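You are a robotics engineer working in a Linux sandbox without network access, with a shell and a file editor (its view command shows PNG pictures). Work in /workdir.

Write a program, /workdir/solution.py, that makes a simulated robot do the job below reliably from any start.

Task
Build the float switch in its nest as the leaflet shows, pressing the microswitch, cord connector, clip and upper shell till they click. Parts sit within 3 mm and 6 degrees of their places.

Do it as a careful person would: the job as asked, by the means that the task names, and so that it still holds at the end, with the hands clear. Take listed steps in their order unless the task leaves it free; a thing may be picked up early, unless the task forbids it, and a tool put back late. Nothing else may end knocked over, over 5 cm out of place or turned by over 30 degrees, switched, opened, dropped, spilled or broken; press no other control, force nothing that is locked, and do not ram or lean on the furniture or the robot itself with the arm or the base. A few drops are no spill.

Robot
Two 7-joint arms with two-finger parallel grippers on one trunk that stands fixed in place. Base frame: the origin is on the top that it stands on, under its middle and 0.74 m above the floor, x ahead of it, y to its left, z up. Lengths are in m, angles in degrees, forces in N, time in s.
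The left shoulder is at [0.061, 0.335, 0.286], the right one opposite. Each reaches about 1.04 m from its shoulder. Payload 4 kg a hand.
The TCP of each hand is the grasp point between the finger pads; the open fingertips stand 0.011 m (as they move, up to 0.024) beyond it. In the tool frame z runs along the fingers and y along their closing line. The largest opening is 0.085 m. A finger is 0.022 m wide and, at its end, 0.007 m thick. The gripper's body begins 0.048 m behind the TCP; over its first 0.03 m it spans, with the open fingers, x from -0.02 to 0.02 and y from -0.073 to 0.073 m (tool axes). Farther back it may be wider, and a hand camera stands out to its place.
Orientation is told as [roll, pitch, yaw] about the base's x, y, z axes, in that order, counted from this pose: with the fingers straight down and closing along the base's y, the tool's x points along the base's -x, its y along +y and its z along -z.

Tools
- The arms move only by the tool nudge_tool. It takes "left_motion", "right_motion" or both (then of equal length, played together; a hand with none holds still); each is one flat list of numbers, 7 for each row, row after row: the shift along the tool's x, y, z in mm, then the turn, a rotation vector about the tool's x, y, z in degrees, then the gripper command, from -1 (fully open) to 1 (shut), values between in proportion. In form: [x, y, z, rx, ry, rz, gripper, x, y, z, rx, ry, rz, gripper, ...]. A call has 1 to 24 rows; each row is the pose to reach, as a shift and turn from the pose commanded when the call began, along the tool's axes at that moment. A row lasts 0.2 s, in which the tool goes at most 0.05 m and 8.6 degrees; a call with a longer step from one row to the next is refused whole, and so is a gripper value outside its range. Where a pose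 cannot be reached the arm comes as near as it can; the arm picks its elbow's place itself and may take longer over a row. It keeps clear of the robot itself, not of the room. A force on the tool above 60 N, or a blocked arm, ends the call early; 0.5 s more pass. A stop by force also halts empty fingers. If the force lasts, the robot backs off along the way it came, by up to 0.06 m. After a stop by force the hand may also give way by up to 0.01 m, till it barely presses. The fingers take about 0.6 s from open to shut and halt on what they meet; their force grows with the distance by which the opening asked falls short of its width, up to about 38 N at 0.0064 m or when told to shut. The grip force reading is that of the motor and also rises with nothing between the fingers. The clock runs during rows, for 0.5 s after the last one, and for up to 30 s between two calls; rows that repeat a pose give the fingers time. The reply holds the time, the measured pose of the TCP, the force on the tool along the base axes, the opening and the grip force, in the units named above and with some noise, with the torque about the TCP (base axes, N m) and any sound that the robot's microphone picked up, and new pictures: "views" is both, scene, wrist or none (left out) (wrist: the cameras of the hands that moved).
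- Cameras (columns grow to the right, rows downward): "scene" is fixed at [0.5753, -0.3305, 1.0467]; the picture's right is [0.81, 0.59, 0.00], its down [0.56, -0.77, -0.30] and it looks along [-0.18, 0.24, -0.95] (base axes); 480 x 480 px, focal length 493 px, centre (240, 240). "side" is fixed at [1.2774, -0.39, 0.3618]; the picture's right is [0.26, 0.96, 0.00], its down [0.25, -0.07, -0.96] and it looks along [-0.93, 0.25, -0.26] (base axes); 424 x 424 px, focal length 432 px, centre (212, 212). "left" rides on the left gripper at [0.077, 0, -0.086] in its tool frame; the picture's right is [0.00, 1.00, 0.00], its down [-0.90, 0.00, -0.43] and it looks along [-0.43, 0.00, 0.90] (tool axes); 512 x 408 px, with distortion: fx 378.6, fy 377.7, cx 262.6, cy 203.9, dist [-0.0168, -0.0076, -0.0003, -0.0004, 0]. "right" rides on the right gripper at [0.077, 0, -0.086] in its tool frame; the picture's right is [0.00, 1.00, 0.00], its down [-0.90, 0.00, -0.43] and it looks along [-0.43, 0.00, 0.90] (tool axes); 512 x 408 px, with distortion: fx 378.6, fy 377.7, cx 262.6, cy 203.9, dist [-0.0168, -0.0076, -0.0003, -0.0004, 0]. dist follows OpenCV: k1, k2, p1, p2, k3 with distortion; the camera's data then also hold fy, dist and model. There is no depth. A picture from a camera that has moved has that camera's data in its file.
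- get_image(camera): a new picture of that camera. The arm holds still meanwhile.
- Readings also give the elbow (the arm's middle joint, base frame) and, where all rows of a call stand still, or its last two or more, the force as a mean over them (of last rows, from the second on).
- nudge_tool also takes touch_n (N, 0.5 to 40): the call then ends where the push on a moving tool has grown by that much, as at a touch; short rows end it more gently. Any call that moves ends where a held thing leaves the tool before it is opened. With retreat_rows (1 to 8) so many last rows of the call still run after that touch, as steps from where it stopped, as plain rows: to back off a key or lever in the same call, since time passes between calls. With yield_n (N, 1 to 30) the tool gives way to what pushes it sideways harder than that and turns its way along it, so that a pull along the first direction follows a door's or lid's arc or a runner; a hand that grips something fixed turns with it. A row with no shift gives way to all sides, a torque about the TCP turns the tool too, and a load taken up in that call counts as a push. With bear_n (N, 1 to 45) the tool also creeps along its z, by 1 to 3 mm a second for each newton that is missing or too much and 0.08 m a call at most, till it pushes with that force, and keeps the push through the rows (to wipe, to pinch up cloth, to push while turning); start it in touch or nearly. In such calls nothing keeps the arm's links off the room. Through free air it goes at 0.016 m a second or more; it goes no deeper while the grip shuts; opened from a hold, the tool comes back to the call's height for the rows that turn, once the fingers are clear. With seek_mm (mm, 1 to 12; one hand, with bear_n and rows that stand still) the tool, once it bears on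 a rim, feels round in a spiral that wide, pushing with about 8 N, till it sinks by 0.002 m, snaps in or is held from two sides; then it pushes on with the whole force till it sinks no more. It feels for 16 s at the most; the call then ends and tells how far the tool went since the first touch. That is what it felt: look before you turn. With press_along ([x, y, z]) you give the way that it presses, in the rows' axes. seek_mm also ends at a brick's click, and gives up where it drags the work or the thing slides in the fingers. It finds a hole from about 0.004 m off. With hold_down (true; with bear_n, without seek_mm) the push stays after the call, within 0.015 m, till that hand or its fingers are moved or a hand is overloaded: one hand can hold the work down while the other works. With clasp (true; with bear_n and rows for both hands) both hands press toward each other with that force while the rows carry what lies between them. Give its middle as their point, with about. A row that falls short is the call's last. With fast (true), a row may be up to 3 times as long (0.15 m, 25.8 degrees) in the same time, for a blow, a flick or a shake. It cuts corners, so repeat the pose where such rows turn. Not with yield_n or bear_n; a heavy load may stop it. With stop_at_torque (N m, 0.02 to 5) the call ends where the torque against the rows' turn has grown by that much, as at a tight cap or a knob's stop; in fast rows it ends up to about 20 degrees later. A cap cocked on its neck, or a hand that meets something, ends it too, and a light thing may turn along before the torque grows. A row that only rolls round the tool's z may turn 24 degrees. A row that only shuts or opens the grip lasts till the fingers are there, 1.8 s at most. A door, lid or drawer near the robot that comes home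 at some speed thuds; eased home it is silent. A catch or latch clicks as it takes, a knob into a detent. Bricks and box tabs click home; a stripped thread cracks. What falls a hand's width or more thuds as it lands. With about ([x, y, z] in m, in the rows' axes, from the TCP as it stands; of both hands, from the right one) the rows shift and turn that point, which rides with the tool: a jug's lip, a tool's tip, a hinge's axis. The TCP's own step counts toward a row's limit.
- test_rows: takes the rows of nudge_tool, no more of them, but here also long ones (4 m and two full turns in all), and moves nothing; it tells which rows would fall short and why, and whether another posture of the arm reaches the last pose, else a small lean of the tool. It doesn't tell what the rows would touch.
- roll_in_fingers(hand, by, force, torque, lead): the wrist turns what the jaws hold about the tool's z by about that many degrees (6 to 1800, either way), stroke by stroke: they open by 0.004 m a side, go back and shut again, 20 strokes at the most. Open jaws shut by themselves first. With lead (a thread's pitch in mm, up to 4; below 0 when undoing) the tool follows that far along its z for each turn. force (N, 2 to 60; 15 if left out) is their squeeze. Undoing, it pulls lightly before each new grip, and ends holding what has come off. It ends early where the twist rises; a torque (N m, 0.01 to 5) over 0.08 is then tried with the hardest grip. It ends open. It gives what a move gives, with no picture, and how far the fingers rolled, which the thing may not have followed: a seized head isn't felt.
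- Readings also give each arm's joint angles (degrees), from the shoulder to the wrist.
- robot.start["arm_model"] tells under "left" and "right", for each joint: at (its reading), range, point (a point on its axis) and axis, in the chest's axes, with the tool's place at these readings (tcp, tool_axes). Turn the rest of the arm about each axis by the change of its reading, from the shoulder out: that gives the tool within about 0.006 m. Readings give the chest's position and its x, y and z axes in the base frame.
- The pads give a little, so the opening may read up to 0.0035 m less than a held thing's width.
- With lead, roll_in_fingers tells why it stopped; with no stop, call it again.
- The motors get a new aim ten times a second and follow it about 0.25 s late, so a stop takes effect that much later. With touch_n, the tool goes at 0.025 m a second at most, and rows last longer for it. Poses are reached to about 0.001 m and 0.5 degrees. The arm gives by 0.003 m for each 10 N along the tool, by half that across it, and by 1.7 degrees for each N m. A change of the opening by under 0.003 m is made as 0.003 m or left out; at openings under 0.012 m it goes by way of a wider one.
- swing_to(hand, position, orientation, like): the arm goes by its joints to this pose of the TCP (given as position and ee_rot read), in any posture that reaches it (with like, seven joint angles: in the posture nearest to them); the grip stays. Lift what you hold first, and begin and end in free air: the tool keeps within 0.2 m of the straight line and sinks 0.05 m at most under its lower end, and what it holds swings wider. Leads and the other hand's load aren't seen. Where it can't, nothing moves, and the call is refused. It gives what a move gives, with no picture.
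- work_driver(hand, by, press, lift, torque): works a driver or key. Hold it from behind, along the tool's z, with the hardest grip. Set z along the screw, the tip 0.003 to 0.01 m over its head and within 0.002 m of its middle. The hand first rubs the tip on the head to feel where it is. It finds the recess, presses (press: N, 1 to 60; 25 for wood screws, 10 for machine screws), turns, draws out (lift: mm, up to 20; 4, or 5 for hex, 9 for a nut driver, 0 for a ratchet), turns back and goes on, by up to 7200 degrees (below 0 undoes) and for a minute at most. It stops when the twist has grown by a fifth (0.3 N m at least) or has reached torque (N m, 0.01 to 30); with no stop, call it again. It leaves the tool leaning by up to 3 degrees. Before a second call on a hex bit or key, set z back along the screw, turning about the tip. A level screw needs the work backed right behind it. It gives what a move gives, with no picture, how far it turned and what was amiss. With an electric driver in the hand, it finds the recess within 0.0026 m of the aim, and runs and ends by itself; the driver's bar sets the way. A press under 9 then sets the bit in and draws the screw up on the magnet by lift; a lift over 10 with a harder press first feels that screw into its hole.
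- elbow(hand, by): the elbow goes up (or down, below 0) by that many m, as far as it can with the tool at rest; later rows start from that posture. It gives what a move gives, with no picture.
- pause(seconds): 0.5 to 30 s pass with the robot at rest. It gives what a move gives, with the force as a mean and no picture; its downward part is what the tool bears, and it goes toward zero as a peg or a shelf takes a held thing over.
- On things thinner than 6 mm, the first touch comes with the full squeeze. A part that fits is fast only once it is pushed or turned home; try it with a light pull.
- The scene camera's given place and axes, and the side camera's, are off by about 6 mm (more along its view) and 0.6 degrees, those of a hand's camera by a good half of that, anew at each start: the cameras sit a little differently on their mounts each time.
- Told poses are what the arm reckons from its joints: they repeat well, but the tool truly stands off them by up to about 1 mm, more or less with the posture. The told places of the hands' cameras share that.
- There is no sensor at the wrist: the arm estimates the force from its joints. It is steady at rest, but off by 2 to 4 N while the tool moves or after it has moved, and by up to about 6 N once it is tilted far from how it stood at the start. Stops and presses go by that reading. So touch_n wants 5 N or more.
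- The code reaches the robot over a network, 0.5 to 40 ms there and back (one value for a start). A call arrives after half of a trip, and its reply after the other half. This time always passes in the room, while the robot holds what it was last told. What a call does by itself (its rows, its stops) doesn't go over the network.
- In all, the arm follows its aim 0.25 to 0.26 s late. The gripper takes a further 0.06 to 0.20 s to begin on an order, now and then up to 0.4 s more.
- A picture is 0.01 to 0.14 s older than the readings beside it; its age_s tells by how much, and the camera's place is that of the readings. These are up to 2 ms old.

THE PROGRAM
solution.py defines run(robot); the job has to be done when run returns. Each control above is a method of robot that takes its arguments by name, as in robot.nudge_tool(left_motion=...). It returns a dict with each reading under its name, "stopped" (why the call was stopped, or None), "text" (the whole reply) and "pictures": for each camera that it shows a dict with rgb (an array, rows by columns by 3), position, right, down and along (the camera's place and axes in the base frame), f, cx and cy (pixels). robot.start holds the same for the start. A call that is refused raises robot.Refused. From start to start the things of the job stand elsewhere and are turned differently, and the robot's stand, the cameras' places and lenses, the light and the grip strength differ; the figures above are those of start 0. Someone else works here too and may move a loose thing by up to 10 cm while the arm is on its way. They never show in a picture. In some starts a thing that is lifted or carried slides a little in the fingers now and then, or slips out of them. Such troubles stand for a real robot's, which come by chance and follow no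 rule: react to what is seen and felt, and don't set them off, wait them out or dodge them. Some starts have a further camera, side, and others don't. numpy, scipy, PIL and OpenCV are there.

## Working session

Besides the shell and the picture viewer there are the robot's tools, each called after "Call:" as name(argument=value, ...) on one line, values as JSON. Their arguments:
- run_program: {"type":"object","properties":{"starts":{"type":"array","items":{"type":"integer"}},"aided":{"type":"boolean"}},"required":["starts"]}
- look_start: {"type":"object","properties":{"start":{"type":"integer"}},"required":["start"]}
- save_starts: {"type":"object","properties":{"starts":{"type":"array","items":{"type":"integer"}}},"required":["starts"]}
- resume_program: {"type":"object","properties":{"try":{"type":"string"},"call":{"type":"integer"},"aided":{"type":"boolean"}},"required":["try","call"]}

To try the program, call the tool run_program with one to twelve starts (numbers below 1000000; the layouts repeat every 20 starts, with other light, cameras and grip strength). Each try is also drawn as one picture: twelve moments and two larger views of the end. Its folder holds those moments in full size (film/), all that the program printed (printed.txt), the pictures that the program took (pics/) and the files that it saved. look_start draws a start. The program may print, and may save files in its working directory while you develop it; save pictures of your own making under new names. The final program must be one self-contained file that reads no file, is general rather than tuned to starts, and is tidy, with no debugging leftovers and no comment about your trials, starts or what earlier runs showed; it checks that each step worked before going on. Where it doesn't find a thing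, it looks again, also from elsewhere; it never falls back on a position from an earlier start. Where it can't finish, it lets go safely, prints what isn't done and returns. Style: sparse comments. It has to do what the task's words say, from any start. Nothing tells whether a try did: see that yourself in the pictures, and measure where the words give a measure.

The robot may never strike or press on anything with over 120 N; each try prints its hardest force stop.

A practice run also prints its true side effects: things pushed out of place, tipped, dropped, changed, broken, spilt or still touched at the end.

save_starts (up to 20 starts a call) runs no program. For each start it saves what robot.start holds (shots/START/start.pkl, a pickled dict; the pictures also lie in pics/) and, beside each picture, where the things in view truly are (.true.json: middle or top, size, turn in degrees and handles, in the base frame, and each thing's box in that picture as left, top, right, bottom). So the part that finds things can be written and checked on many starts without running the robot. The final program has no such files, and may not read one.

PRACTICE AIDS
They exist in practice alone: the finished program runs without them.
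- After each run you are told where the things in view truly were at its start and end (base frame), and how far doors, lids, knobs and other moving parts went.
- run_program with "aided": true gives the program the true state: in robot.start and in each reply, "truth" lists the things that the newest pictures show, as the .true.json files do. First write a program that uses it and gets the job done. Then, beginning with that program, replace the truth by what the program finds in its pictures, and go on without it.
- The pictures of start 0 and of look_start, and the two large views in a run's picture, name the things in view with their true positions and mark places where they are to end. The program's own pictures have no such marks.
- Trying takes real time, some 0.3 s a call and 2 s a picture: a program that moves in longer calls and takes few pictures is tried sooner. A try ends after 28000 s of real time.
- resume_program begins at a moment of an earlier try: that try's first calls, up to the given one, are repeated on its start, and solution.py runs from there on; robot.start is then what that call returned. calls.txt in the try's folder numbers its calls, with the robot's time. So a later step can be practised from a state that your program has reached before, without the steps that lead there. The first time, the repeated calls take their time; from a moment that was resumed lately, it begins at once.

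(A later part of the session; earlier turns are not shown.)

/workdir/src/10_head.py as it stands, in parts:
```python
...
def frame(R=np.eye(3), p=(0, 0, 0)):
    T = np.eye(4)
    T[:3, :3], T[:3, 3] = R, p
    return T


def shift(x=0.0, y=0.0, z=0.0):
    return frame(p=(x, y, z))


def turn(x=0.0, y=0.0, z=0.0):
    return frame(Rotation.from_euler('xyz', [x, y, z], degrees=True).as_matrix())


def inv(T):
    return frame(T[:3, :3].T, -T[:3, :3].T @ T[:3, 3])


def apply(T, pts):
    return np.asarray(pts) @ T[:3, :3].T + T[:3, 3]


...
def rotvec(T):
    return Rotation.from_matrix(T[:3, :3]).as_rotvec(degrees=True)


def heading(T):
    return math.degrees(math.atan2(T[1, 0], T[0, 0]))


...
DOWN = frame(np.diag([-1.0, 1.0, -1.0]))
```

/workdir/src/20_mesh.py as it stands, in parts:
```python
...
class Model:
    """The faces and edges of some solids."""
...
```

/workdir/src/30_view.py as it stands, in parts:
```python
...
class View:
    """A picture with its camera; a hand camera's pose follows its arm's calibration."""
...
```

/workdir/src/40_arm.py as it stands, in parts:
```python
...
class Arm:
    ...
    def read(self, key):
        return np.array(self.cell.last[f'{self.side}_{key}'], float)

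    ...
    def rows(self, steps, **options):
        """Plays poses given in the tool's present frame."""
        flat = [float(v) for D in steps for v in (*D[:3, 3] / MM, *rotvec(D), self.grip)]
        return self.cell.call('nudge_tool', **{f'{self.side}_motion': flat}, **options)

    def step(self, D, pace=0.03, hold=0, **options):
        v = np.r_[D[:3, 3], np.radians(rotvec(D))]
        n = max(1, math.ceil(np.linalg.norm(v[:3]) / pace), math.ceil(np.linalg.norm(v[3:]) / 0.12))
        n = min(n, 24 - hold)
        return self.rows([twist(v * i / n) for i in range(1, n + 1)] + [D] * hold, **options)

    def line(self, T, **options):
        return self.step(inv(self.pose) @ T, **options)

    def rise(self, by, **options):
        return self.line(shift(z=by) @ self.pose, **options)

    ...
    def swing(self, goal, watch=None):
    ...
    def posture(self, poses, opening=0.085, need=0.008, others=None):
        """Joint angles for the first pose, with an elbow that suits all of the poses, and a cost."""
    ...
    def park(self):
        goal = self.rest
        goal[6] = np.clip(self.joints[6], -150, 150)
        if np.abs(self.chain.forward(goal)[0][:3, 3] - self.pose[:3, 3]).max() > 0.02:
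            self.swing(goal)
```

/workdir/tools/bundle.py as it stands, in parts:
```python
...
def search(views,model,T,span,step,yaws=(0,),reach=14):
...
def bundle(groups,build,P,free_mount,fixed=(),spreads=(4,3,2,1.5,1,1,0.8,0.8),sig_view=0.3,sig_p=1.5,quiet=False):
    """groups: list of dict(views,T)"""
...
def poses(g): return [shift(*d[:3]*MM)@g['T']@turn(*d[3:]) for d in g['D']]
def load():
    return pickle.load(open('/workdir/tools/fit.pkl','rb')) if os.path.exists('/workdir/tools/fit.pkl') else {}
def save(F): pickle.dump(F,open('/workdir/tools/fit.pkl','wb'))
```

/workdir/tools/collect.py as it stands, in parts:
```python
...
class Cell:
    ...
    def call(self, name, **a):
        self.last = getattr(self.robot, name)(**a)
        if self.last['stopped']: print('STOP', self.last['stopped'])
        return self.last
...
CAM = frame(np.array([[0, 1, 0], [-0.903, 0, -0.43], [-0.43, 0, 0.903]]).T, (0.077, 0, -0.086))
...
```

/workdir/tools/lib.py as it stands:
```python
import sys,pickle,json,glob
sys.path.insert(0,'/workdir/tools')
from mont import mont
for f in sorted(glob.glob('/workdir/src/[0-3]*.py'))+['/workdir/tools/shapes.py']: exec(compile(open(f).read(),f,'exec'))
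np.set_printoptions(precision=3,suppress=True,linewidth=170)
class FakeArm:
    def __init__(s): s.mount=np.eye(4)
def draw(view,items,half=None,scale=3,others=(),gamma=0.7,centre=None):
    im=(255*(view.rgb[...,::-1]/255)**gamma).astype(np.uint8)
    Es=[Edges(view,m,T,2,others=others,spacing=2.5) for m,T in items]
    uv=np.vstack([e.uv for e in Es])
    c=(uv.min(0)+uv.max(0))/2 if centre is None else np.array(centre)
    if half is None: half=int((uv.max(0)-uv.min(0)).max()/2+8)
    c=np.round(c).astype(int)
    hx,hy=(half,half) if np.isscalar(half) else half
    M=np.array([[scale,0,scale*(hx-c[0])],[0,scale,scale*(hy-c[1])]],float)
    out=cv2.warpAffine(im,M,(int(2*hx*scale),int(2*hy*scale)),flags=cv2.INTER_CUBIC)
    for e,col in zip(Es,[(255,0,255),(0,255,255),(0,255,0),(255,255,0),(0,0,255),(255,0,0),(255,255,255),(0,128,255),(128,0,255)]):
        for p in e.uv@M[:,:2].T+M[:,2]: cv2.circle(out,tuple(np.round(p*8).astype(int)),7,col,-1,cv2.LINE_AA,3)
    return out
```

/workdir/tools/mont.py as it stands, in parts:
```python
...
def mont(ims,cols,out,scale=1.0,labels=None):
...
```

View /workdir/view/a.png

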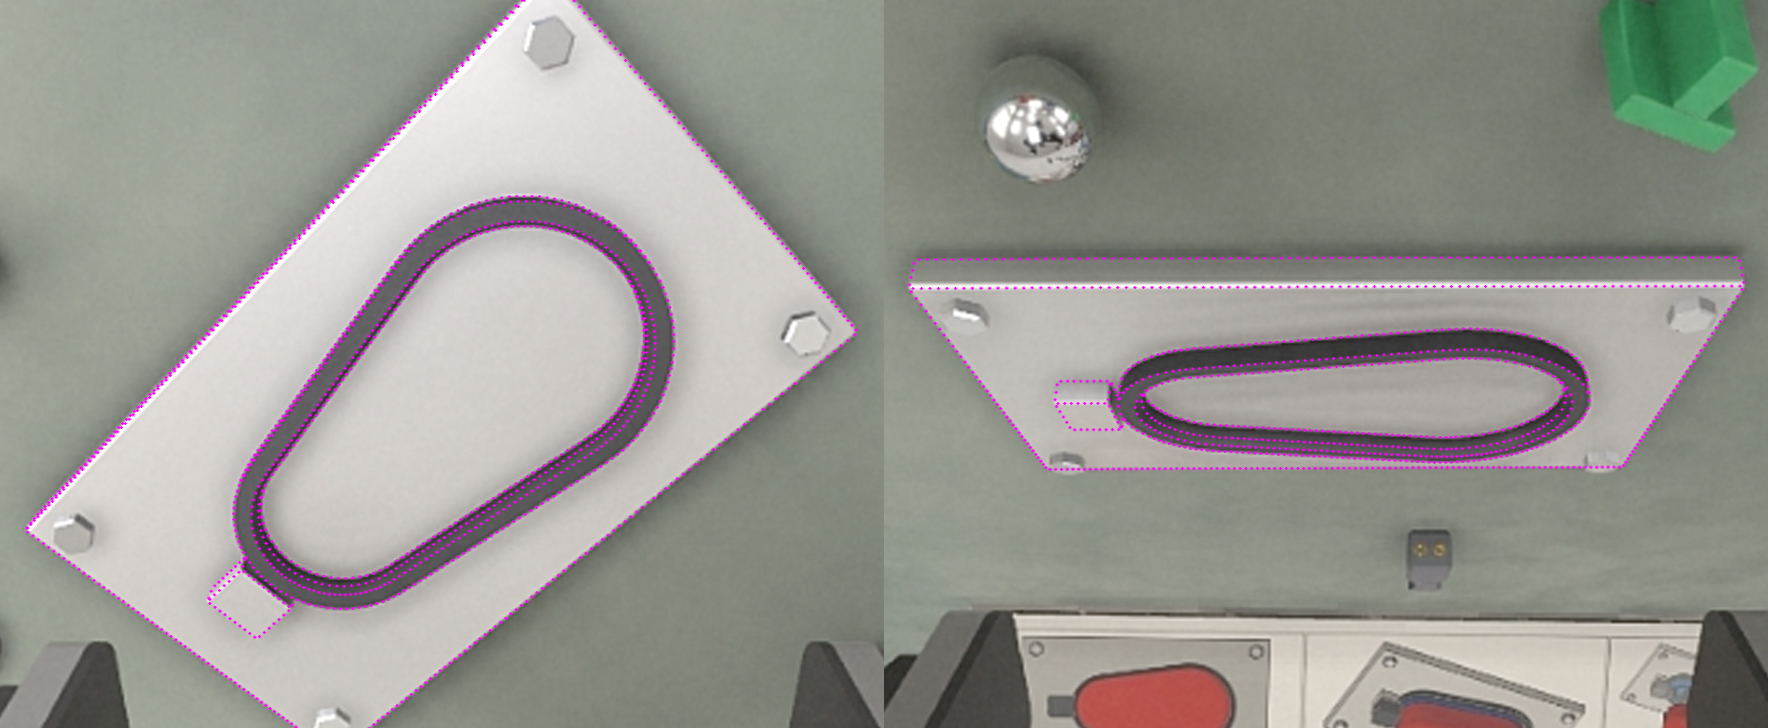

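```bash
cd /workdir; cat > /tmp/t.py <<'E'
exec(open('/workdir/tools/bundle.py').read())
log=pickle.load(open('runs/005_start0/log.pkl','rb'))
F=load(); A=FakeArm(); A.mount=F['mount0']
TR={t['name']:t for t in log[0][2]['truth']}
FIX={'lower shell':('xa',),'upper shell':('xa',),'striker':(),'microswitch':(),'ball cage':(),'cord connector':(),'cage clip':()}
ims=[]
for name in FIX:
    L=[(t,View(o['pictures']['right'],A)) for n,t,o in log if n==name]; V=[v for t,v in L]
    build,P=INIT[name]; P=dict(P)
    if name=='lower shell': P.update(xa=-25,ra=26.3,xb=33,rb=18)
    if name=='upper shell': P.update(xa=-25,ra=28.5,xb=33,rb=20.3)
    T=shift(*TR[name]['centre'][:2])@turn(z=TR[name]['yaw'])
    M=Model(build(P)); T=search(V,M,T,3,0.25,yaws=(-1,0,1))
    g=dict(views=V,T=T); print(name,TR[name])
    P=bundle([g],build,P,False,fixed=FIX[name],spreads=(3,3,3,2,2,2,1.5,1.5,1,1,1,0.8,0.8),sig_p=2)
    F[name]=P; F[name+' g']=(g['T'],g['D'])
    M=Model(build(P))
    ks=[k for k,(t,v) in enumerate(L) if t[:2] in [(0,45),(0,135),(0,225),(-40,270),(-40,0),(-40,180)]]
    for k in (ks[0],[k for k in ks if L[k][0][0]][0]):
        im=draw(V[k],[(M,poses(g)[k])],scale=5); ims.append(cv2.resize(im,(480,480),interpolation=cv2.INTER_AREA))
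save(F)
mont(ims[2:],4,'view/a.png')
E
time python3 /tmp/t.py
```

```text
lower shell {'name': 'lower shell', 'centre': [0.15, 0.067, 0.009], 'size': [0.102, 0.052, 0.017], 'yaw': -81.0, 'tilt': 0, 'foot_top_z': [0.0, 0.017]}
rms 0.198 ra=26.51(0.04) xb=33.12(0.08) rb=17.98(0.04) t=3.00(0.02) h=12.40(0.09) n=4.99(0.06) f=2.36(0.12) px0=15.29(0.06) px1=31.13(0.07) pw=12.89(0.04) ph=8.44(0.11) e0=-44.62(0.06) e1=-41.51(0.07) ew=8.02(0.08) rh=7.42(0.10) r0=-33.07(0.09) r1=-6.94(0.08) ri=14.13(0.04) ro=17.08(0.03) c0=5.70(0.07) c1=8.60(0.07) ci=5.05(0.08) co=13.02(0.08) pinx=26.15(0.08) piny=9.54(0.06) pr=1.35(0.05) pz=15.88(0.35)
  pose [149.488  67.476   0.   ] -81.14 view dev sd [0.233 0.248 0.116 0.008 0.004 0.006] mean [-0.    -0.     0.186  0.003  0.002  0.   ]
upper shell {'name': 'upper shell', 'centre': [0.514, -0.35, 0.014], 'size': [0.106, 0.057, 0.028], 'yaw': -64.0, 'tilt': 0, 'foot_top_z': [0.0, 0.029]}
rms 0.19 ra=28.87(0.04) xb=32.57(0.06) rb=20.41(0.04) r=5.22(0.30) rz=8.30(0.27) h=27.76(0.13) nh=9.72(0.15) n=4.82(0.09)
  pose [ 513.732 -351.45     0.   ] -64.1 view dev sd [0.196 0.292 0.263 0.009 0.011 0.01 ] mean [ 0.    -0.    -0.207 -0.    -0.008  0.   ]
striker {'name': 'striker', 'centre': [0.405, -0.215, 0.01], 'size': [0.016, 0.019, 0.02], 'yaw': -114.0, 'tilt': 0, 'foot_top_z': [0.0, 0.02]}
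rms 0.224 x1=-3.20(0.04) w=9.10(0.03) h=19.05(0.10) x2=7.18(0.06) sw=2.94(0.03) sh=19.00(0.10)
  pose [ 405.191 -215.593    0.   ] -114.45 view dev sd [0.131 0.159 0.14  0.002 0.003 0.001] mean [ 0.     0.    -0.073 -0.001  0.     0.   ]
microswitch {'name': 'microswitch', 'centre': [0.28, -0.171, 0.005], 'size': [0.019, 0.028, 0.01], 'yaw': 154.0, 'tilt': 0, 'foot_top_z': [0.0, 0.011]}
rms 0.235 L=7.86(0.03) W=13.85(0.03) h=9.85(0.10) b=-10.37(0.07) bw=2.90(0.07) bz0=2.18(0.22) bz1=6.89(0.15) t=12.04(0.05) ti=2.66(0.05) to=7.26(0.05) tz=3.93(0.12) hx=2.97(0.06) hy=9.44(0.05) hr=1.94(0.04)
  pose [ 279.176 -170.145    0.   ] 154.26 view dev sd [0.148 0.201 0.139 0.002 0.003 0.001] mean [ 0.    -0.    -0.112 -0.001 -0.001 -0.   ]
ball cage {'name': 'ball cage', 'centre': [0.26, -0.038, 0.008], 'size': [0.046, 0.027, 0.016], 'yaw': 13.0, 'tilt': 0, 'foot_top_z': [0.0, 0.016]}
rms 0.156 L=22.94(0.03) W=13.50(0.02) h=15.53(0.08) f=0.04(0.10) Li=20.57(0.04) Lj=19.37(0.04) Wi=11.08(0.02) s=3.58(0.04)
  pose [259.921 -37.268   0.   ] 13.13 view dev sd [0.207 0.218 0.185 0.007 0.006 0.009] mean [ 0.     0.     0.032  0.002 -0.004 -0.   ]
cord connector {'name': 'cord connector', 'centre': [0.424, 0.046, 0.008], 'size': [0.03, 0.016, 0.016], 'yaw': -91.0, 'tilt': 0, 'foot_top_z': [0.0, 0.016]}
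rms 0.223 x0=-13.73(0.09) x1=-11.53(0.08) x2=-1.46(0.10) w=7.92(0.06) h=15.19(0.19) r=1.29(0.20) nw=4.15(0.04) nz=-0.52(0.18) nh=15.30(0.13) fw=6.39(0.05) fz=-0.37(0.27) fh=15.20(0.15)
  pose [424.33   47.019   0.   ] -90.86 view dev sd [0.143 0.173 0.079 0.002 0.002 0.002] mean [-0.     0.    -0.057 -0.     0.001 -0.   ]
cage clip {'name': 'cage clip', 'centre': [0.721, -0.03, 0.008], 'size': [0.052, 0.033, 0.016], 'yaw': 28.0, 'tilt': 0, 'foot_top_z': [0.0, 0.016]}
rms 0.192 L=22.81(0.04) W=13.29(0.02) z0=15.06(0.13) h=15.05(0.13) tl=12.01(0.05) ti=13.90(0.03) to=16.72(0.03) th=15.38(0.13) sz=3.22(0.35) li=23.36(0.05) lo=25.99(0.05) yi=4.42(0.04) yo=10.02(0.05)
  pose [720.541 -29.981   0.   ] 28.21 view dev sd [0.151 0.051 0.143 0.004 0.008 0.006] mean [-0.    -0.    -0.033  0.001 -0.006 -0.   ]
real	0m13.745s
user	0m23.035s
sys	0m0.319s
```

View /workdir/view/a.png

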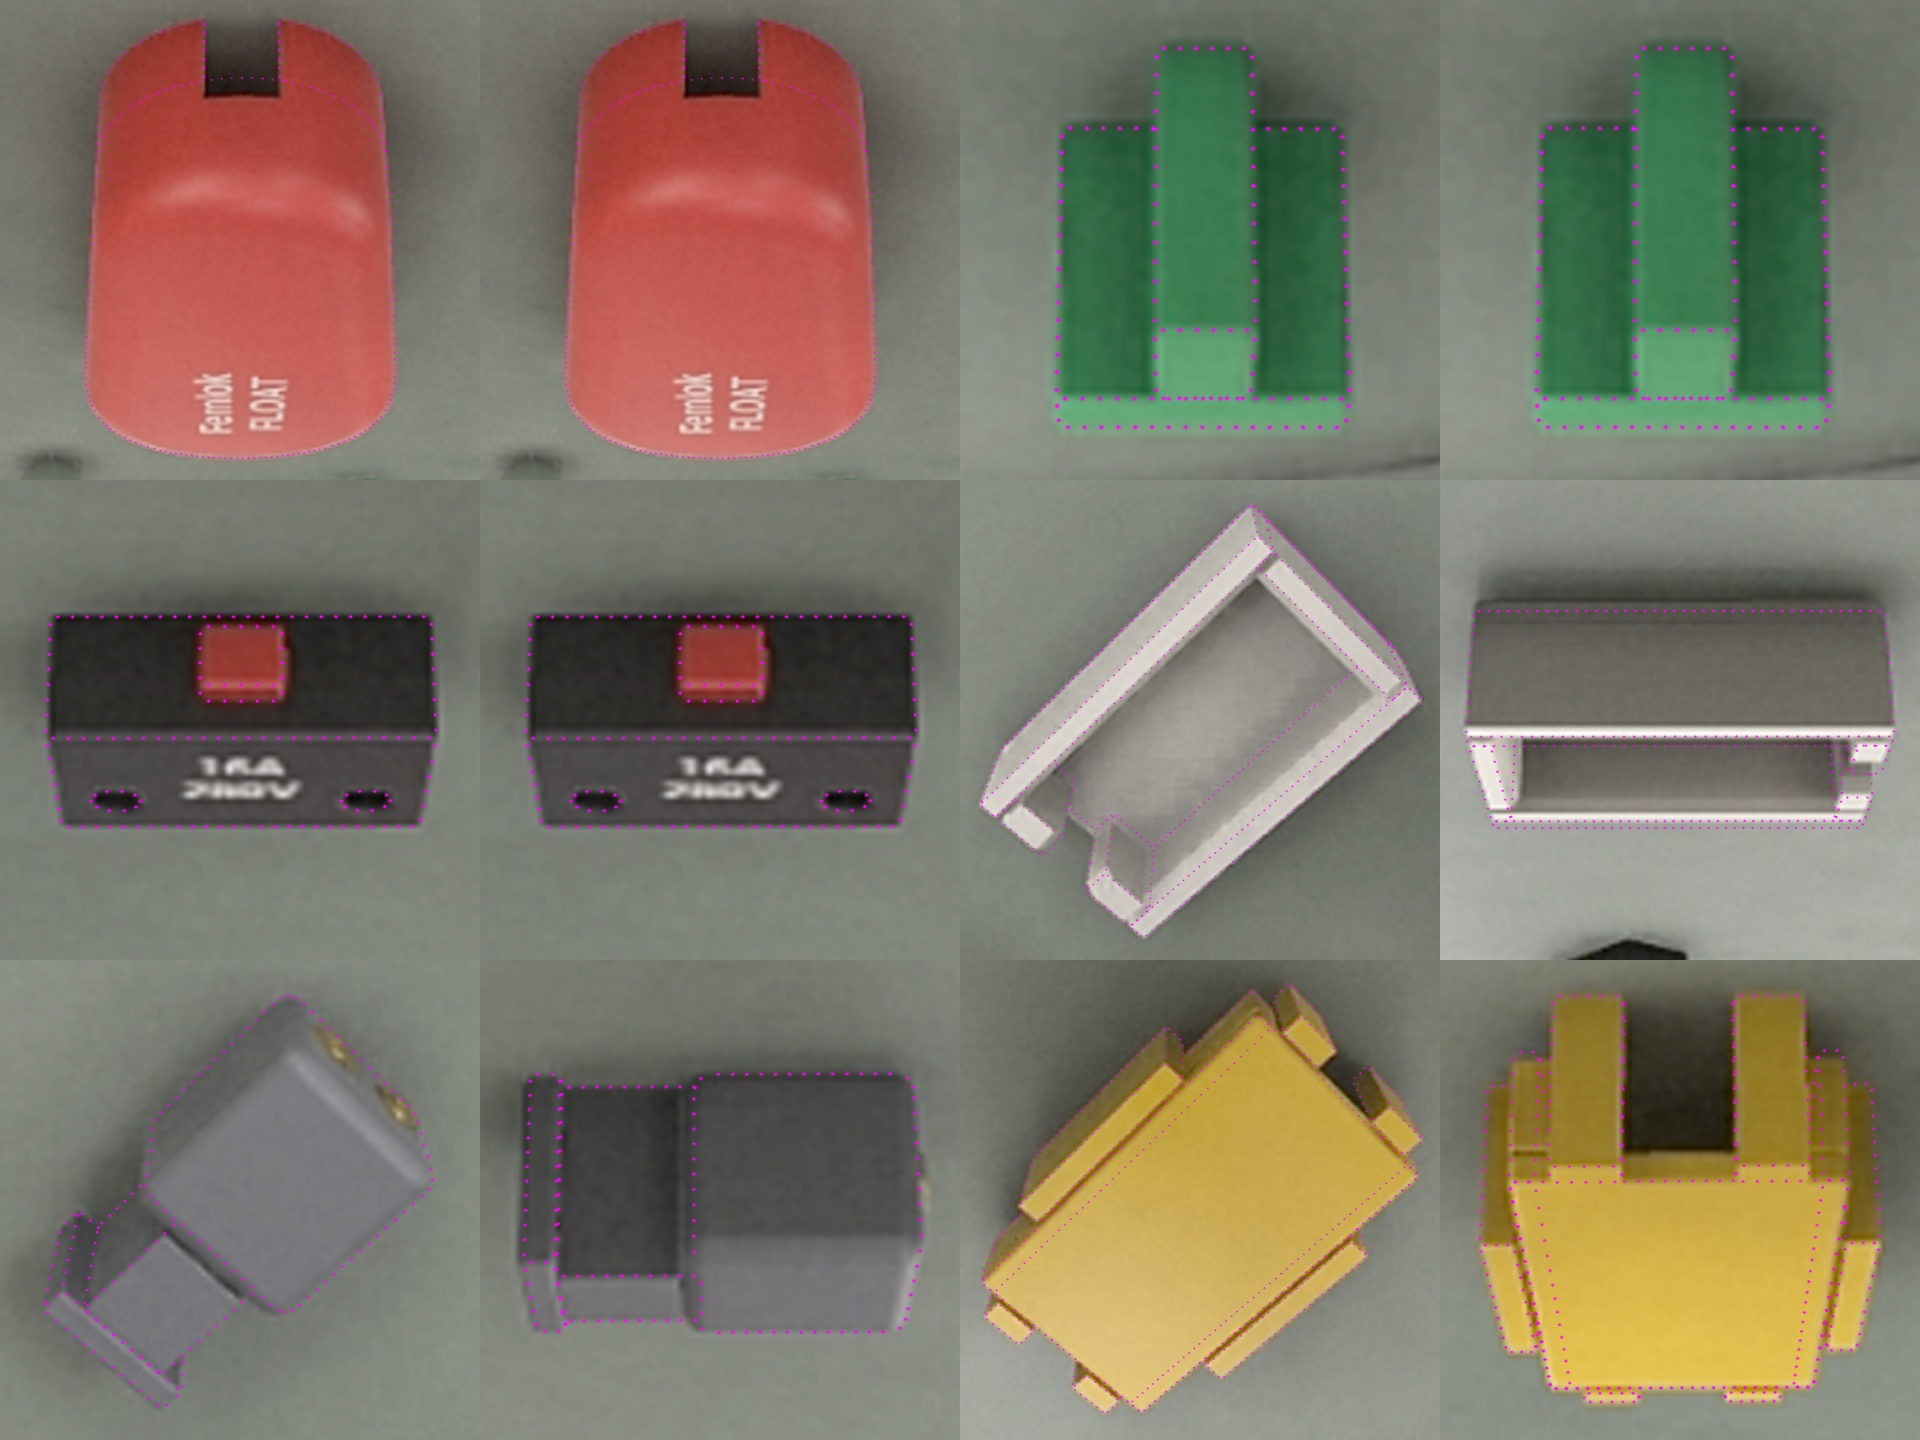

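```bash
cd /workdir; sed -n '1,/^CAM = /p' tools/collect.py > tools/cellstub.py; (cat src/10_head.py src/40_arm.py tools/cellstub.py; cat <<'E'
def run(robot):
    np.set_printoptions(precision=2, suppress=True, linewidth=150)
    c = Cell(robot); A, L = c.arms
    L.rise(0.1); L.park()
    log = []
    T = {t['name']: t for t in robot.start['truth']}
    P = shift(0.55, -0.2, 0.06) @ turn(z=180) @ DOWN
    A.swing(A.posture([P])[0])
    for g in (-1, -0.8, -0.6, -0.4, -0.2, 0, 0.2, 0.4, 0.5, 0.6, 0.7, 0.8, 1.0):
        A.grip = g
        o = A.rows([np.eye(4)] * 3, views='wrist'); log.append(('finger', g, o)); print(g, A.width, A.read('grasp_force'), o['time'])
    for g in (1.0, 0.5, -0.2):
        A.grip = g
        A.line(shift(0.55, -0.2, 0.03) @ turn(z=180) @ DOWN, hold=3)
        f0 = A.read('contact_force')
        o = A.step(shift(z=0.018), pace=0.001, touch_n=6)
        print('touch', g, A.width, A.read('position') * 1000, A.read('contact_force') - f0, o['stopped'], o['time'])
        o = c.call('pause', seconds=0.5); print('   ', A.read('position') * 1000, A.read('contact_force') - f0)
        if g == 1.0: print(o['text'])
        for k in range(3):
            A.step(shift(z=0.001), hold=2); print('   ', A.read('position') * 1000, A.read('mean force') - f0)
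        A.step(shift(z=-0.02))
    A.line(P)
    goal = shift(0.551, -0.199, 0.05) @ turn(z=181) @ DOWN
    for k in range(4):
        A.line(goal, hold=1); print('fine', (A.read('position') - goal[:3, 3]) * 1000, rotvec(A.pose @ inv(goal)))
    for k in range(6):
        A.step(shift(x=0.0002)); print('creep x', (A.read('position') - goal[:3, 3]) * 1000, rotvec(A.pose @ inv(goal)))
    for k in range(6):
        A.step(shift(x=-0.0002)); print('creep -x', (A.read('position') - goal[:3, 3]) * 1000, rotvec(A.pose @ inv(goal)))
    for k in range(5):
        A.step(shift(z=0.003), pace=0.001); print('down', (A.read('position') - goal[:3, 3]) * 1000, rotvec(A.pose @ inv(goal)), A.read('contact_force'))
    A.grip = -1
    A.rise(0.06)
    name = 'cage clip'
    for pitch, y, d in [(0, y, 0.135) for y in range(0, 360, 45)] + [(-40, y, 0.16) for y in range(0, 360, 45)]:
        for t in c.last.get('truth', []): T[t['name']] = t
        R = turn(0, pitch, y + T[name]['yaw']) @ DOWN
        P = shift(*T[name]['centre']) @ R @ frame(CAM[:3, :3]) @ shift(z=-d, y=0.008) @ inv(CAM)
        q, cost = A.posture([shift(z=0.05) @ P, P])
        if q is None: continue
        A.swing(q); log.append((name, (pitch, y, d), A.line(P, hold=2, views='wrist'))); A.rise(0.05)
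    for name, u, v in (('p4', 0.15, 0.06), ('p7', 0.05, -0.035), ('p8', 0.15, -0.035), ('top', 0.13, -0.1)):
        pt = apply(c.leaflet, (u, (0.1485 + v) * 0.451, (0.1485 + v) * 0.892))
        P = shift(*pt) @ turn(0, -35, 90 + heading(c.leaflet)) @ DOWN @ frame(CAM[:3, :3]) @ shift(z=-0.145, y=0.01) @ inv(CAM)
        q, cost = A.posture([P], need=0.002)
        print(name, q)
        if q is not None:
            A.swing(q); log.append((name, 0, A.line(P, hold=2, views='wrist')))
    pickle.dump(log, open('log.pkl', 'wb'))
E
) > solution.py
```

```text
(no output)
```

Call:
run_program(starts=[9], aided=true)

```text
start 9: the program ran to its end; ended at 207 s after 127 calls; force stops 0; side effects: none; picture: runs/006_start9/film.png
truly, at the start (base frame, m): lower shell middle [0.504, -0.241, 0.009], turned 126.0 degrees; ball cage middle [0.555, 0.078, 0.008], turned -6.0 degrees; striker middle [0.375, -0.085, 0.01], turned -69.0 degrees; steel ball middle [0.677, 0.06, 0.01], turned 129.0 degrees; microswitch middle [0.31, -0.132, 0.005], turned 109.0 degrees; cord connector middle [0.44, 0.091, 0.008], turned -137.0 degrees; cage clip middle [0.348, 0.07, 0.008], turned -179.0 degrees; upper shell middle [0.745, -0.131, 0.014], turned -144.0 degrees; leaflet middle [0.419, 0.281, 0.133], turned -3.0 degrees
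truly, at the end (base frame, m): lower shell middle [0.543, -0.274, 0.009], turned 126.0 degrees; ball cage middle [0.555, 0.078, 0.008], turned -6.0 degrees; striker middle [0.375, -0.085, 0.01], turned -69.0 degrees; steel ball middle [0.677, 0.06, 0.01], turned 129.0 degrees; microswitch middle [0.31, -0.132, 0.005], turned 109.0 degrees; cord connector middle [0.44, 0.091, 0.008], turned -137.0 degrees; cage clip middle [0.348, 0.07, 0.008], turned -179.0 degrees; upper shell middle [0.745, -0.131, 0.014], turned -144.0 degrees; leaflet middle [0.419, 0.281, 0.133], turned -3.0 degrees
3 1.43]
    [ 550.  -199.5   24.1] [-0.31  0.35  3.67]
    [ 550.  -199.5   24.1] [-0.94  0.14  5.59]
STOP stopped in row 10 (right hand): the force on the tool changed by as much as was asked; the commanded pose now lies on the row's line, as far along as the tool got
touch 0.5 0.0208 [ 550.1 -200.    24.4] [-0.4  0.7  0.4] stopped in row 10 (right hand): the force on the tool changed by as much as was asked; the commanded pose now lies on the row's line, as far along as the tool got 40.9
    [ 550.2 -199.9   24.4] [-0.5  1.   0.2]
    [ 550.2 -199.9   24.4] [-0.98  0.64  2.48]
    [ 550.2 -199.9   24.4] [-1.66  0.48  4.7 ]
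    [ 550.2 -199.9   24.4] [-2.28  0.29  6.54]
STOP stopped in row 13 (right hand): the force on the tool changed by as much as was asked; the commanded pose now lies on the row's line, as far along as the tool got
touch -0.2 0.0508 [ 550.2 -200.    21.1] [ 0.6 -0.1  0.1] stopped in row 13 (right hand): the force on the tool changed by as much as was asked; the commanded pose now lies on the row's line, as far along as the tool got 50.4
    [ 550.2 -200.    21.1] [ 0.7 -0.5 -0.1]
    [ 550.2 -200.    21.1] [ 0.01 -0.44  1.9 ]
    [ 550.2 -200.    21.1] [-0.71 -0.61  3.94]
    [ 550.2 -199.9   21. ] [-1.33 -0.71  5.77]
fine [ 0.1  0.5 -0.6] [ 0.  -0.1 -0.1]
fine [-0.4 -0.4  0.4] [ 0.  -0.1 -0.1]
fine [ 0.3  0.3 -0.6] [0.29 0.31 0.5 ]
fine [-0.2 -0.5  0.8] [-0.4   0.19 -0.1 ]
creep x [-0.2 -0.5  0.6] [-0.4   0.19 -0.1 ]
creep x [ 0.6 -1.2  0.3] [-0.4   0.19 -0.1 ]
creep x [1.2 0.1 0.2] [-0.4   0.19 -0.1 ]
creep x [ 1.2 -0.1  0.1] [-0.4   0.19 -0.1 ]
creep x [ 1.2 -0.1  0.2] [-0.4   0.19 -0.1 ]
creep x [ 1.2 -0.1  0.2] [-0.4   0.19 -0.1 ]
creep -x [ 1.2 -0.1  0.2] [-0.4   0.19 -0.1 ]
creep -x [ 1.2 -0.1  0.2] [-0.4   0.19 -0.1 ]
creep -x [ 1.2 -0.1  0.2] [-0.4   0.19 -0.1 ]
creep -x [ 1.2 -0.1  0.2] [-0.4   0.19 -0.1 ]
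creep -x [ 1.2 -0.1  0.2] [-0.4   0.19 -0.1 ]
creep -x [-0.3 -0.4  0.1] [-0.4   0.19 -0.1 ]
down [ 0.1 -0.3 -2.3] [-0.4   0.19 -0.1 ] [ 0.9  0.3 -1.9]
down [ 0.4 -0.1 -5.1] [-0.4   0.19 -0.1 ] [ 0.8  1.  -1.2]
down [ 0.3  0.  -9.1] [-0.4   0.19 -0.1 ] [-0.3 -0.2 -0.1]
down [  0.4  -0.3 -11.5] [-0.4   0.19 -0.1 ] [-0.5 -0.4  1.8]
down [  0.4  -0.3 -14.6] [-0.4   0.19 -0.1 ] [ 0.  -1.3  0.8]
p4 [  39.62   53.33    0.     44.68  -29.14   60.09 -122.78]
p7 [  43.41   43.69    0.     81.56  -42.67   35.7  -105.23]
p8 [  36.71   52.78    0.     62.01  -36.79   47.46 -108.56]
top [ 35.75  52.85   0.    74.18 -45.62  38.75 -95.85]
```

```bash
cd /workdir; head -52 runs/006_start9/printed.txt | grep -v "^left_\|^chest"
```

```text
-1 0.0853 0.0 12.3
-0.8 0.0773 0.0 13.6
-0.6 0.068 0.1 14.9
-0.4 0.0601 0.0 16.2
-0.2 0.0512 0.2 17.6
0 0.042 0.1 18.9
0.2 0.034 0.3 20.2
0.4 0.0252 0.1 21.5
0.5 0.0212 0.0 22.6
0.6 0.0172 0.0 23.9
0.7 0.0132 0.0 25.3
0.8 0.0084 0.0 26.6
1.0 0.0 28.6 27.9
STOP stopped in row 10 (right hand): the force on the tool changed by as much as was asked; the commanded pose now lies on the row's line, as far along as the tool got
touch 1.0 0.0 [ 549.8 -199.6   24.1] [ 0.8  0.8 -1.1] stopped in row 10 (right hand): the force on the tool changed by as much as was asked; the commanded pose now lies on the row's line, as far along as the tool got 31.9
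    [ 550.  -199.5   24.1] [ 0.9  0.9 -0.6]
time: 32.9
right_position: [0.55, -0.1995, 0.0241]
right_ee_rot: [0.0, 0.1, -179.9]
right_contact_force: [0.4, 1.9, -0.6]
right_mean force: [0.33, 1.7, -0.59]
right_moment: [-0.34, 0.04, -0.06]
right_width: 0.0
right_grasp_force: 27.9
right_joint angles: [14.2, 46.6, -1.0, 93.6, 1.2, 39.8, -15.6]
right_elbow: [0.3582, -0.2601, 0.575]
    [ 550.  -199.5   24.1] [0.42 0.53 1.43]
    [ 550.  -199.5   24.1] [-0.31  0.35  3.67]
    [ 550.  -199.5   24.1] [-0.94  0.14  5.59]
STOP stopped in row 10 (right hand): the force on the tool changed by as much as was asked; the commanded pose now lies on the row's line, as far along as the tool got
touch 0.5 0.0208 [ 550.1 -200.    24.4] [-0.4  0.7  0.4] stopped in row 10 (right hand): the force on the tool changed by as much as was asked; the commanded pose now lies on the row's line, as far along as the tool got 40.9
    [ 550.2 -199.9   24.4] [-0.5  1.   0.2]
    [ 550.2 -199.9   24.4] [-0.98  0.64  2.48]
    [ 550.2 -199.9   24.4] [-1.66  0.48  4.7 ]
    [ 550.2 -199.9   24.4] [-2.28  0.29  6.54]
STOP stopped in row 13 (right hand): the force on the tool changed by as much as was asked; the commanded pose now lies on the row's line, as far along as the tool got
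touch -0.2 0.0508 [ 550.2 -200.    21.1] [ 0.6 -0.1  0.1] stopped in row 13 (right hand): the force on the tool changed by as much as was asked; the commanded pose now lies on the row's line, as far along as the tool got 50.4
    [ 550.2 -200.    21.1] [ 0.7 -0.5 -0.1]
    [ 550.2 -200.    21.1] [ 0.01 -0.44  1.9 ]
    [ 550.2 -200.    21.1] [-0.71 -0.61  3.94]
    [ 550.2 -199.9   21. ] [-1.33 -0.71  5.77]
```

```bash
cd /workdir; (cat src/10_head.py src/40_arm.py tools/cellstub.py; cat <<'E'
def run(robot):
    np.set_printoptions(precision=2, suppress=True, linewidth=150)
    c = Cell(robot); A, L = c.arms
    P = shift(0.55, -0.2, 0.08) @ turn(z=180) @ DOWN
    A.swing(A.posture([P])[0])
    S = dict(cmd=P)
    def rep(tag):
        print(f'{tag:14s}', (A.read('position') - S['cmd'][:3, 3]) * 1000, rotvec(A.pose @ inv(S['cmd'])), A.joints)
    def mv(tag, steps, **kw):
        A.rows(steps, **kw); S['cmd'] = S['cmd'] @ steps[-1]; rep(tag)
    rep('swing')
    I = np.eye(4)
    mv('hold', [I] * 3)
    for k in range(2):
        mv('z+5', [shift(z=0.005)]); mv('z-5', [shift(z=-0.005)])
    mv('z+5 hold', [shift(z=0.005)] * 5); mv('hold', [I] * 5)
    for k in range(2):
        mv('x+5', [shift(x=0.005)]); mv('x-5', [shift(x=-0.005)])
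    for k in range(2):
        mv('y+5', [shift(y=0.005)]); mv('y-5', [shift(y=-0.005)])
    for k in range(4): mv('z+2', [shift(z=0.002)])
    for k in range(4): mv('z+2 x.3', [shift(x=0.0003, z=0.002)])
    for k in range(4): mv('z+2 y.3', [shift(y=0.0003, z=0.002)])
    mv('z-24', [shift(z=-0.024)])
    mv('slow z+10', [shift(z=0.0005 * i) for i in range(1, 21)])
    mv('z+10 x5', [shift(z=0.002 * i) for i in range(1, 6)])
    for k in range(4): mv('yaw.3', [turn(z=0.3)])
    for k in range(5): mv('x.3', [shift(x=0.0003)])
    mv('touch z5', [shift(z=0.001 * i) for i in range(1, 6)], touch_n=8)
    mv('touch z5', [shift(z=0.0025 * i) for i in range(1, 3)], touch_n=8)
E
) > solution.py
```

```text
(no output)
```

Call:
run_program(starts=[9], aided=true)

```text
start 9: the program ran to its end; ended at 44 s after 42 calls; force stops 0; side effects: none; picture: runs/007_start9/film.png
truly, at the start (base frame, m): lower shell middle [0.504, -0.241, 0.009], turned 126.0 degrees; ball cage middle [0.555, 0.078, 0.008], turned -6.0 degrees; striker middle [0.375, -0.085, 0.01], turned -69.0 degrees; steel ball middle [0.677, 0.06, 0.01], turned 129.0 degrees; microswitch middle [0.31, -0.132, 0.005], turned 109.0 degrees; cord connector middle [0.44, 0.091, 0.008], turned -137.0 degrees; cage clip middle [0.348, 0.07, 0.008], turned -179.0 degrees; upper shell middle [0.745, -0.131, 0.014], turned -144.0 degrees; leaflet middle [0.419, 0.281, 0.133], turned -3.0 degrees
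truly, at the end (base frame, m): lower shell middle [0.504, -0.241, 0.009], turned 126.0 degrees; ball cage middle [0.555, 0.078, 0.008], turned -6.0 degrees; striker middle [0.375, -0.085, 0.01], turned -69.0 degrees; steel ball middle [0.677, 0.06, 0.01], turned 129.0 degrees; microswitch middle [0.31, -0.132, 0.005], turned 109.0 degrees; cord connector middle [0.44, 0.091, 0.008], turned -137.0 degrees; cage clip middle [0.348, 0.07, 0.008], turned -179.0 degrees; upper shell middle [0.745, -0.131, 0.014], turned -144.0 degrees; leaflet middle [0.419, 0.281, 0.133], turned -3.0 degrees
5            [0.5 0.1 0.5] [-0.2 -0.1 -0.1] [ 14.8  41.5  -0.1  91.9   0.4  46.6 -15.3]
z+2            [0.4 0.  0.2] [-0.2 -0.1 -0.1] [ 14.8  41.7  -0.1  92.    0.4  46.3 -15.2]
z+2            [0.4 0.  0.1] [-0.2 -0.1 -0.1] [ 14.8  41.9  -0.1  92.1   0.4  46.  -15.2]
z+2            [ 0.2  0.  -0.3] [-0.2 -0.1 -0.1] [ 14.8  42.1  -0.1  92.2   0.4  45.7 -15.2]
z+2            [ 0.3  0.1 -0.3] [-0.2 -0.1 -0.1] [ 14.8  42.3  -0.1  92.3   0.4  45.4 -15.2]
z+2 x.3        [-0.1  0.1 -0.8] [-0.2 -0.1 -0.1] [ 14.8  42.5  -0.1  92.4   0.4  45.1 -15.2]
z+2 x.3        [0.1 0.  0.3] [-0.2 -0.1 -0.1] [ 14.8  42.7  -0.1  92.4   0.4  44.9 -15.2]
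z+2 x.3        [-0.3  0.2 -0.2] [-0.2 -0.1 -0.1] [ 14.8  42.9  -0.1  92.4   0.4  44.7 -15.2]
z+2 x.3        [ 0.   0.1 -0.4] [-0.2 -0.1 -0.1] [ 14.7  43.2  -0.1  92.4   0.4  44.4 -15.2]
z+2 y.3        [0.  0.4 0.1] [-0.2 -0.1 -0.1] [ 14.8  43.3  -0.1  92.5   0.4  44.1 -15.2]
z+2 y.3        [0.2 0.5 0.2] [-0.2 -0.1 -0.1] [ 14.7  43.5  -0.1  92.5   0.4  43.9 -15.2]
z+2 y.3        [0.3 0.5 0.1] [-0.2 -0.1 -0.1] [ 14.7  43.7  -0.1  92.5   0.4  43.7 -15.1]
z+2 y.3        [-0.2 -0.6 -0.1] [-0.2 -0.1 -0.1] [ 14.6  43.9  -0.1  92.8   0.4  43.3 -15.1]
z-24           [ 0.  -0.2 -0.1] [-0.2 -0.2 -0.1] [ 14.6  41.5  -0.1  92.    0.4  46.4 -15.1]
slow z+10      [ 0.1 -0.2  0.4] [-0.2 -0.1 -0.1] [ 14.6  42.5  -0.1  92.2   0.4  45.3 -15.1]
z+10 x5        [-0.8  0.1 -0.2] [-0.2  0.  -0.1] [ 14.7  43.5  -0.1  92.7   0.4  43.8 -15.1]
yaw.3          [-0.5  0.2  0.1] [-0.2 -0.1  0.2] [ 14.7  43.5  -0.1  92.7   0.4  43.8 -15.1]
yaw.3          [-0.5  0.3  0.1] [-0.2 -0.1 -0. ] [ 14.8  43.5   0.1  92.7   0.2  43.8 -15.5]
yaw.3          [-0.5  0.2  0.1] [-0.2 -0.1  0.3] [ 14.8  43.5   0.1  92.7   0.2  43.8 -15.5]
yaw.3          [-0.5  0.2  0.1] [-0.2 -0.1  0.1] [ 14.9  43.5   0.2  92.7   0.1  43.8 -15.9]
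x.3            [ 0.4  -0.29  0.2 ] [-0.2 -0.1  0.1] [ 14.8  43.5   0.2  92.5   0.1  43.9 -15.8]
x.3            [-0.1  -0.29  0.1 ] [-0.2 -0.1  0.1] [ 14.8  43.5   0.2  92.5   0.1  43.9 -15.8]
x.3            [-0.3  -0.28  0.2 ] [-0.2 -0.1  0.1] [ 14.8  43.5   0.2  92.5   0.1  43.9 -15.8]
x.3            [-0.6  -0.27  0.2 ] [-0.2 -0.1  0.1] [ 14.8  43.5   0.2  92.5   0.1  43.9 -15.8]
x.3            [0.3  0.33 0.1 ] [-0.2 -0.1  0.1] [ 14.8  43.7   0.2  92.2   0.1  44.1 -15.8]
touch z5       [0.1  0.33 0.3 ] [-0.2 -0.1  0.1] [ 14.8  44.1   0.2  92.4   0.1  43.5 -15.8]
touch z5       [0.   0.23 0.  ] [-0.2 -0.1  0.1] [ 14.8  44.7   0.2  92.5   0.1  42.8 -15.8]
```

```bash
cd /workdir; head -22 runs/007_start9/printed.txt
```

```text
swing          [-0.1 -0.1 -0.6] [-0.2 -0.1 -0.1] [ 14.8  41.1  -0.1  91.8   0.4  47.1 -15.3]
hold           [ 0.  -0.2 -0.2] [-0.2 -0.1 -0.1] [ 14.7  41.1  -0.1  91.8   0.4  47.1 -15.3]
z+5            [0.4 0.  0.1] [-0.2 -0.1 -0.1] [ 14.7  41.5  -0.1  91.9   0.4  46.5 -15.3]
z-5            [0.1 0.  0.2] [-0.2 -0.1 -0.1] [ 14.7  41.   -0.1  91.8   0.4  47.2 -15.3]
z+5            [ 0.2  0.  -0.2] [-0.2 -0.1 -0.1] [ 14.8  41.6  -0.1  92.    0.4  46.5 -15.3]
z-5            [-0.2 -0.1  0.4] [-0.2 -0.1 -0.1] [ 14.8  41.   -0.1  91.8   0.4  47.1 -15.3]
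z+5 hold       [0.4 0.1 0. ] [-0.2 -0.1 -0.1] [ 14.8  41.5  -0.1  91.9   0.4  46.5 -15.3]
hold           [0.4 0.1 0. ] [-0.2 -0.1 -0.1] [ 14.8  41.5  -0.1  91.9   0.4  46.5 -15.3]
x+5            [ 0.  -0.4  0.2] [-0.2 -0.1 -0.1] [ 14.6  41.9  -0.1  91.    0.4  47.1 -15.1]
x-5            [ 0.6 -0.1  0.1] [-0.2 -0.1 -0.1] [ 14.7  41.5  -0.1  92.    0.4  46.5 -15.2]
x+5            [-0.2  0.1  0.3] [-0.2 -0.1 -0.1] [ 14.6  41.9  -0.1  91.    0.4  47.1 -15.1]
x-5            [0.2 0.  0.2] [-0.2 -0.1 -0.1] [ 14.8  41.5  -0.1  92.    0.4  46.5 -15.3]
y+5            [-0.5  0.  -0.1] [-0.2 -0.1 -0.1] [ 14.2  41.3  -0.2  92.4   0.4  46.3 -14.7]
y-5            [0.2 0.2 0.4] [-0.2 -0.1 -0.1] [ 14.8  41.5  -0.1  91.9   0.4  46.6 -15.3]
y+5            [-0.4  0.1  0.3] [-0.2 -0.1 -0.1] [ 14.2  41.3  -0.2  92.3   0.4  46.3 -14.7]
y-5            [0.5 0.1 0.5] [-0.2 -0.1 -0.1] [ 14.8  41.5  -0.1  91.9   0.4  46.6 -15.3]
z+2            [0.4 0.  0.2] [-0.2 -0.1 -0.1] [ 14.8  41.7  -0.1  92.    0.4  46.3 -15.2]
z+2            [0.4 0.  0.1] [-0.2 -0.1 -0.1] [ 14.8  41.9  -0.1  92.1   0.4  46.  -15.2]
z+2            [ 0.2  0.  -0.3] [-0.2 -0.1 -0.1] [ 14.8  42.1  -0.1  92.2   0.4  45.7 -15.2]
z+2            [ 0.3  0.1 -0.3] [-0.2 -0.1 -0.1] [ 14.8  42.3  -0.1  92.3   0.4  45.4 -15.2]
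z+2 x.3        [-0.1  0.1 -0.8] [-0.2 -0.1 -0.1] [ 14.8  42.5  -0.1  92.4   0.4  45.1 -15.2]
z+2 x.3        [0.1 0.  0.3] [-0.2 -0.1 -0.1] [ 14.8  42.7  -0.1  92.4   0.4  44.9 -15.2]
```

```bash
cd /workdir; cat > /tmp/t.py <<'E'
exec(open('/workdir/tools/bundle.py').read())
log=pickle.load(open('runs/006_start9/log.pkl','rb'))
g=lambda im:(255*(im[...,::-1]/255.)**0.55).astype(np.uint8)
F=[g(o['pictures']['right']['rgb'])[200:] for n,t,o in log if n=='finger' and t in(-1,-0.4,0.2,0.6)]
mont(F,2,'view/a.png',1.7)
print([t for n,t,o in log if n=='cage clip'])
g=lambda im:(255*(im[...,::-1]/255.)**0.8).astype(np.uint8)
F=[cv2.rotate(g(o['pictures']['left' if 0 else 'right']['rgb']),cv2.ROTATE_180)[110:390,90:420] for n,t,o in log if n in('p4','p8','top')]
F+=[cv2.resize(cv2.rotate(g(o['pictures']['right']['rgb'])[110:250,180:345],cv2.ROTATE_180),None,fx=2,fy=2,interpolation=cv2.INTER_CUBIC) for n,t,o in log if n=='cage clip' and t[0]==-40][:3]
mont(F,3,'view/b.png',1.9)
E
python3 /tmp/t.py
```

```text
[(0, 0, 0.135), (0, 45, 0.135), (0, 90, 0.135), (0, 135, 0.135), (0, 180, 0.135), (0, 225, 0.135), (0, 270, 0.135), (0, 315, 0.135), (-40, 0, 0.16), (-40, 135, 0.16), (-40, 180, 0.16), (-40, 225, 0.16), (-40, 270, 0.16), (-40, 315, 0.16)]
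```

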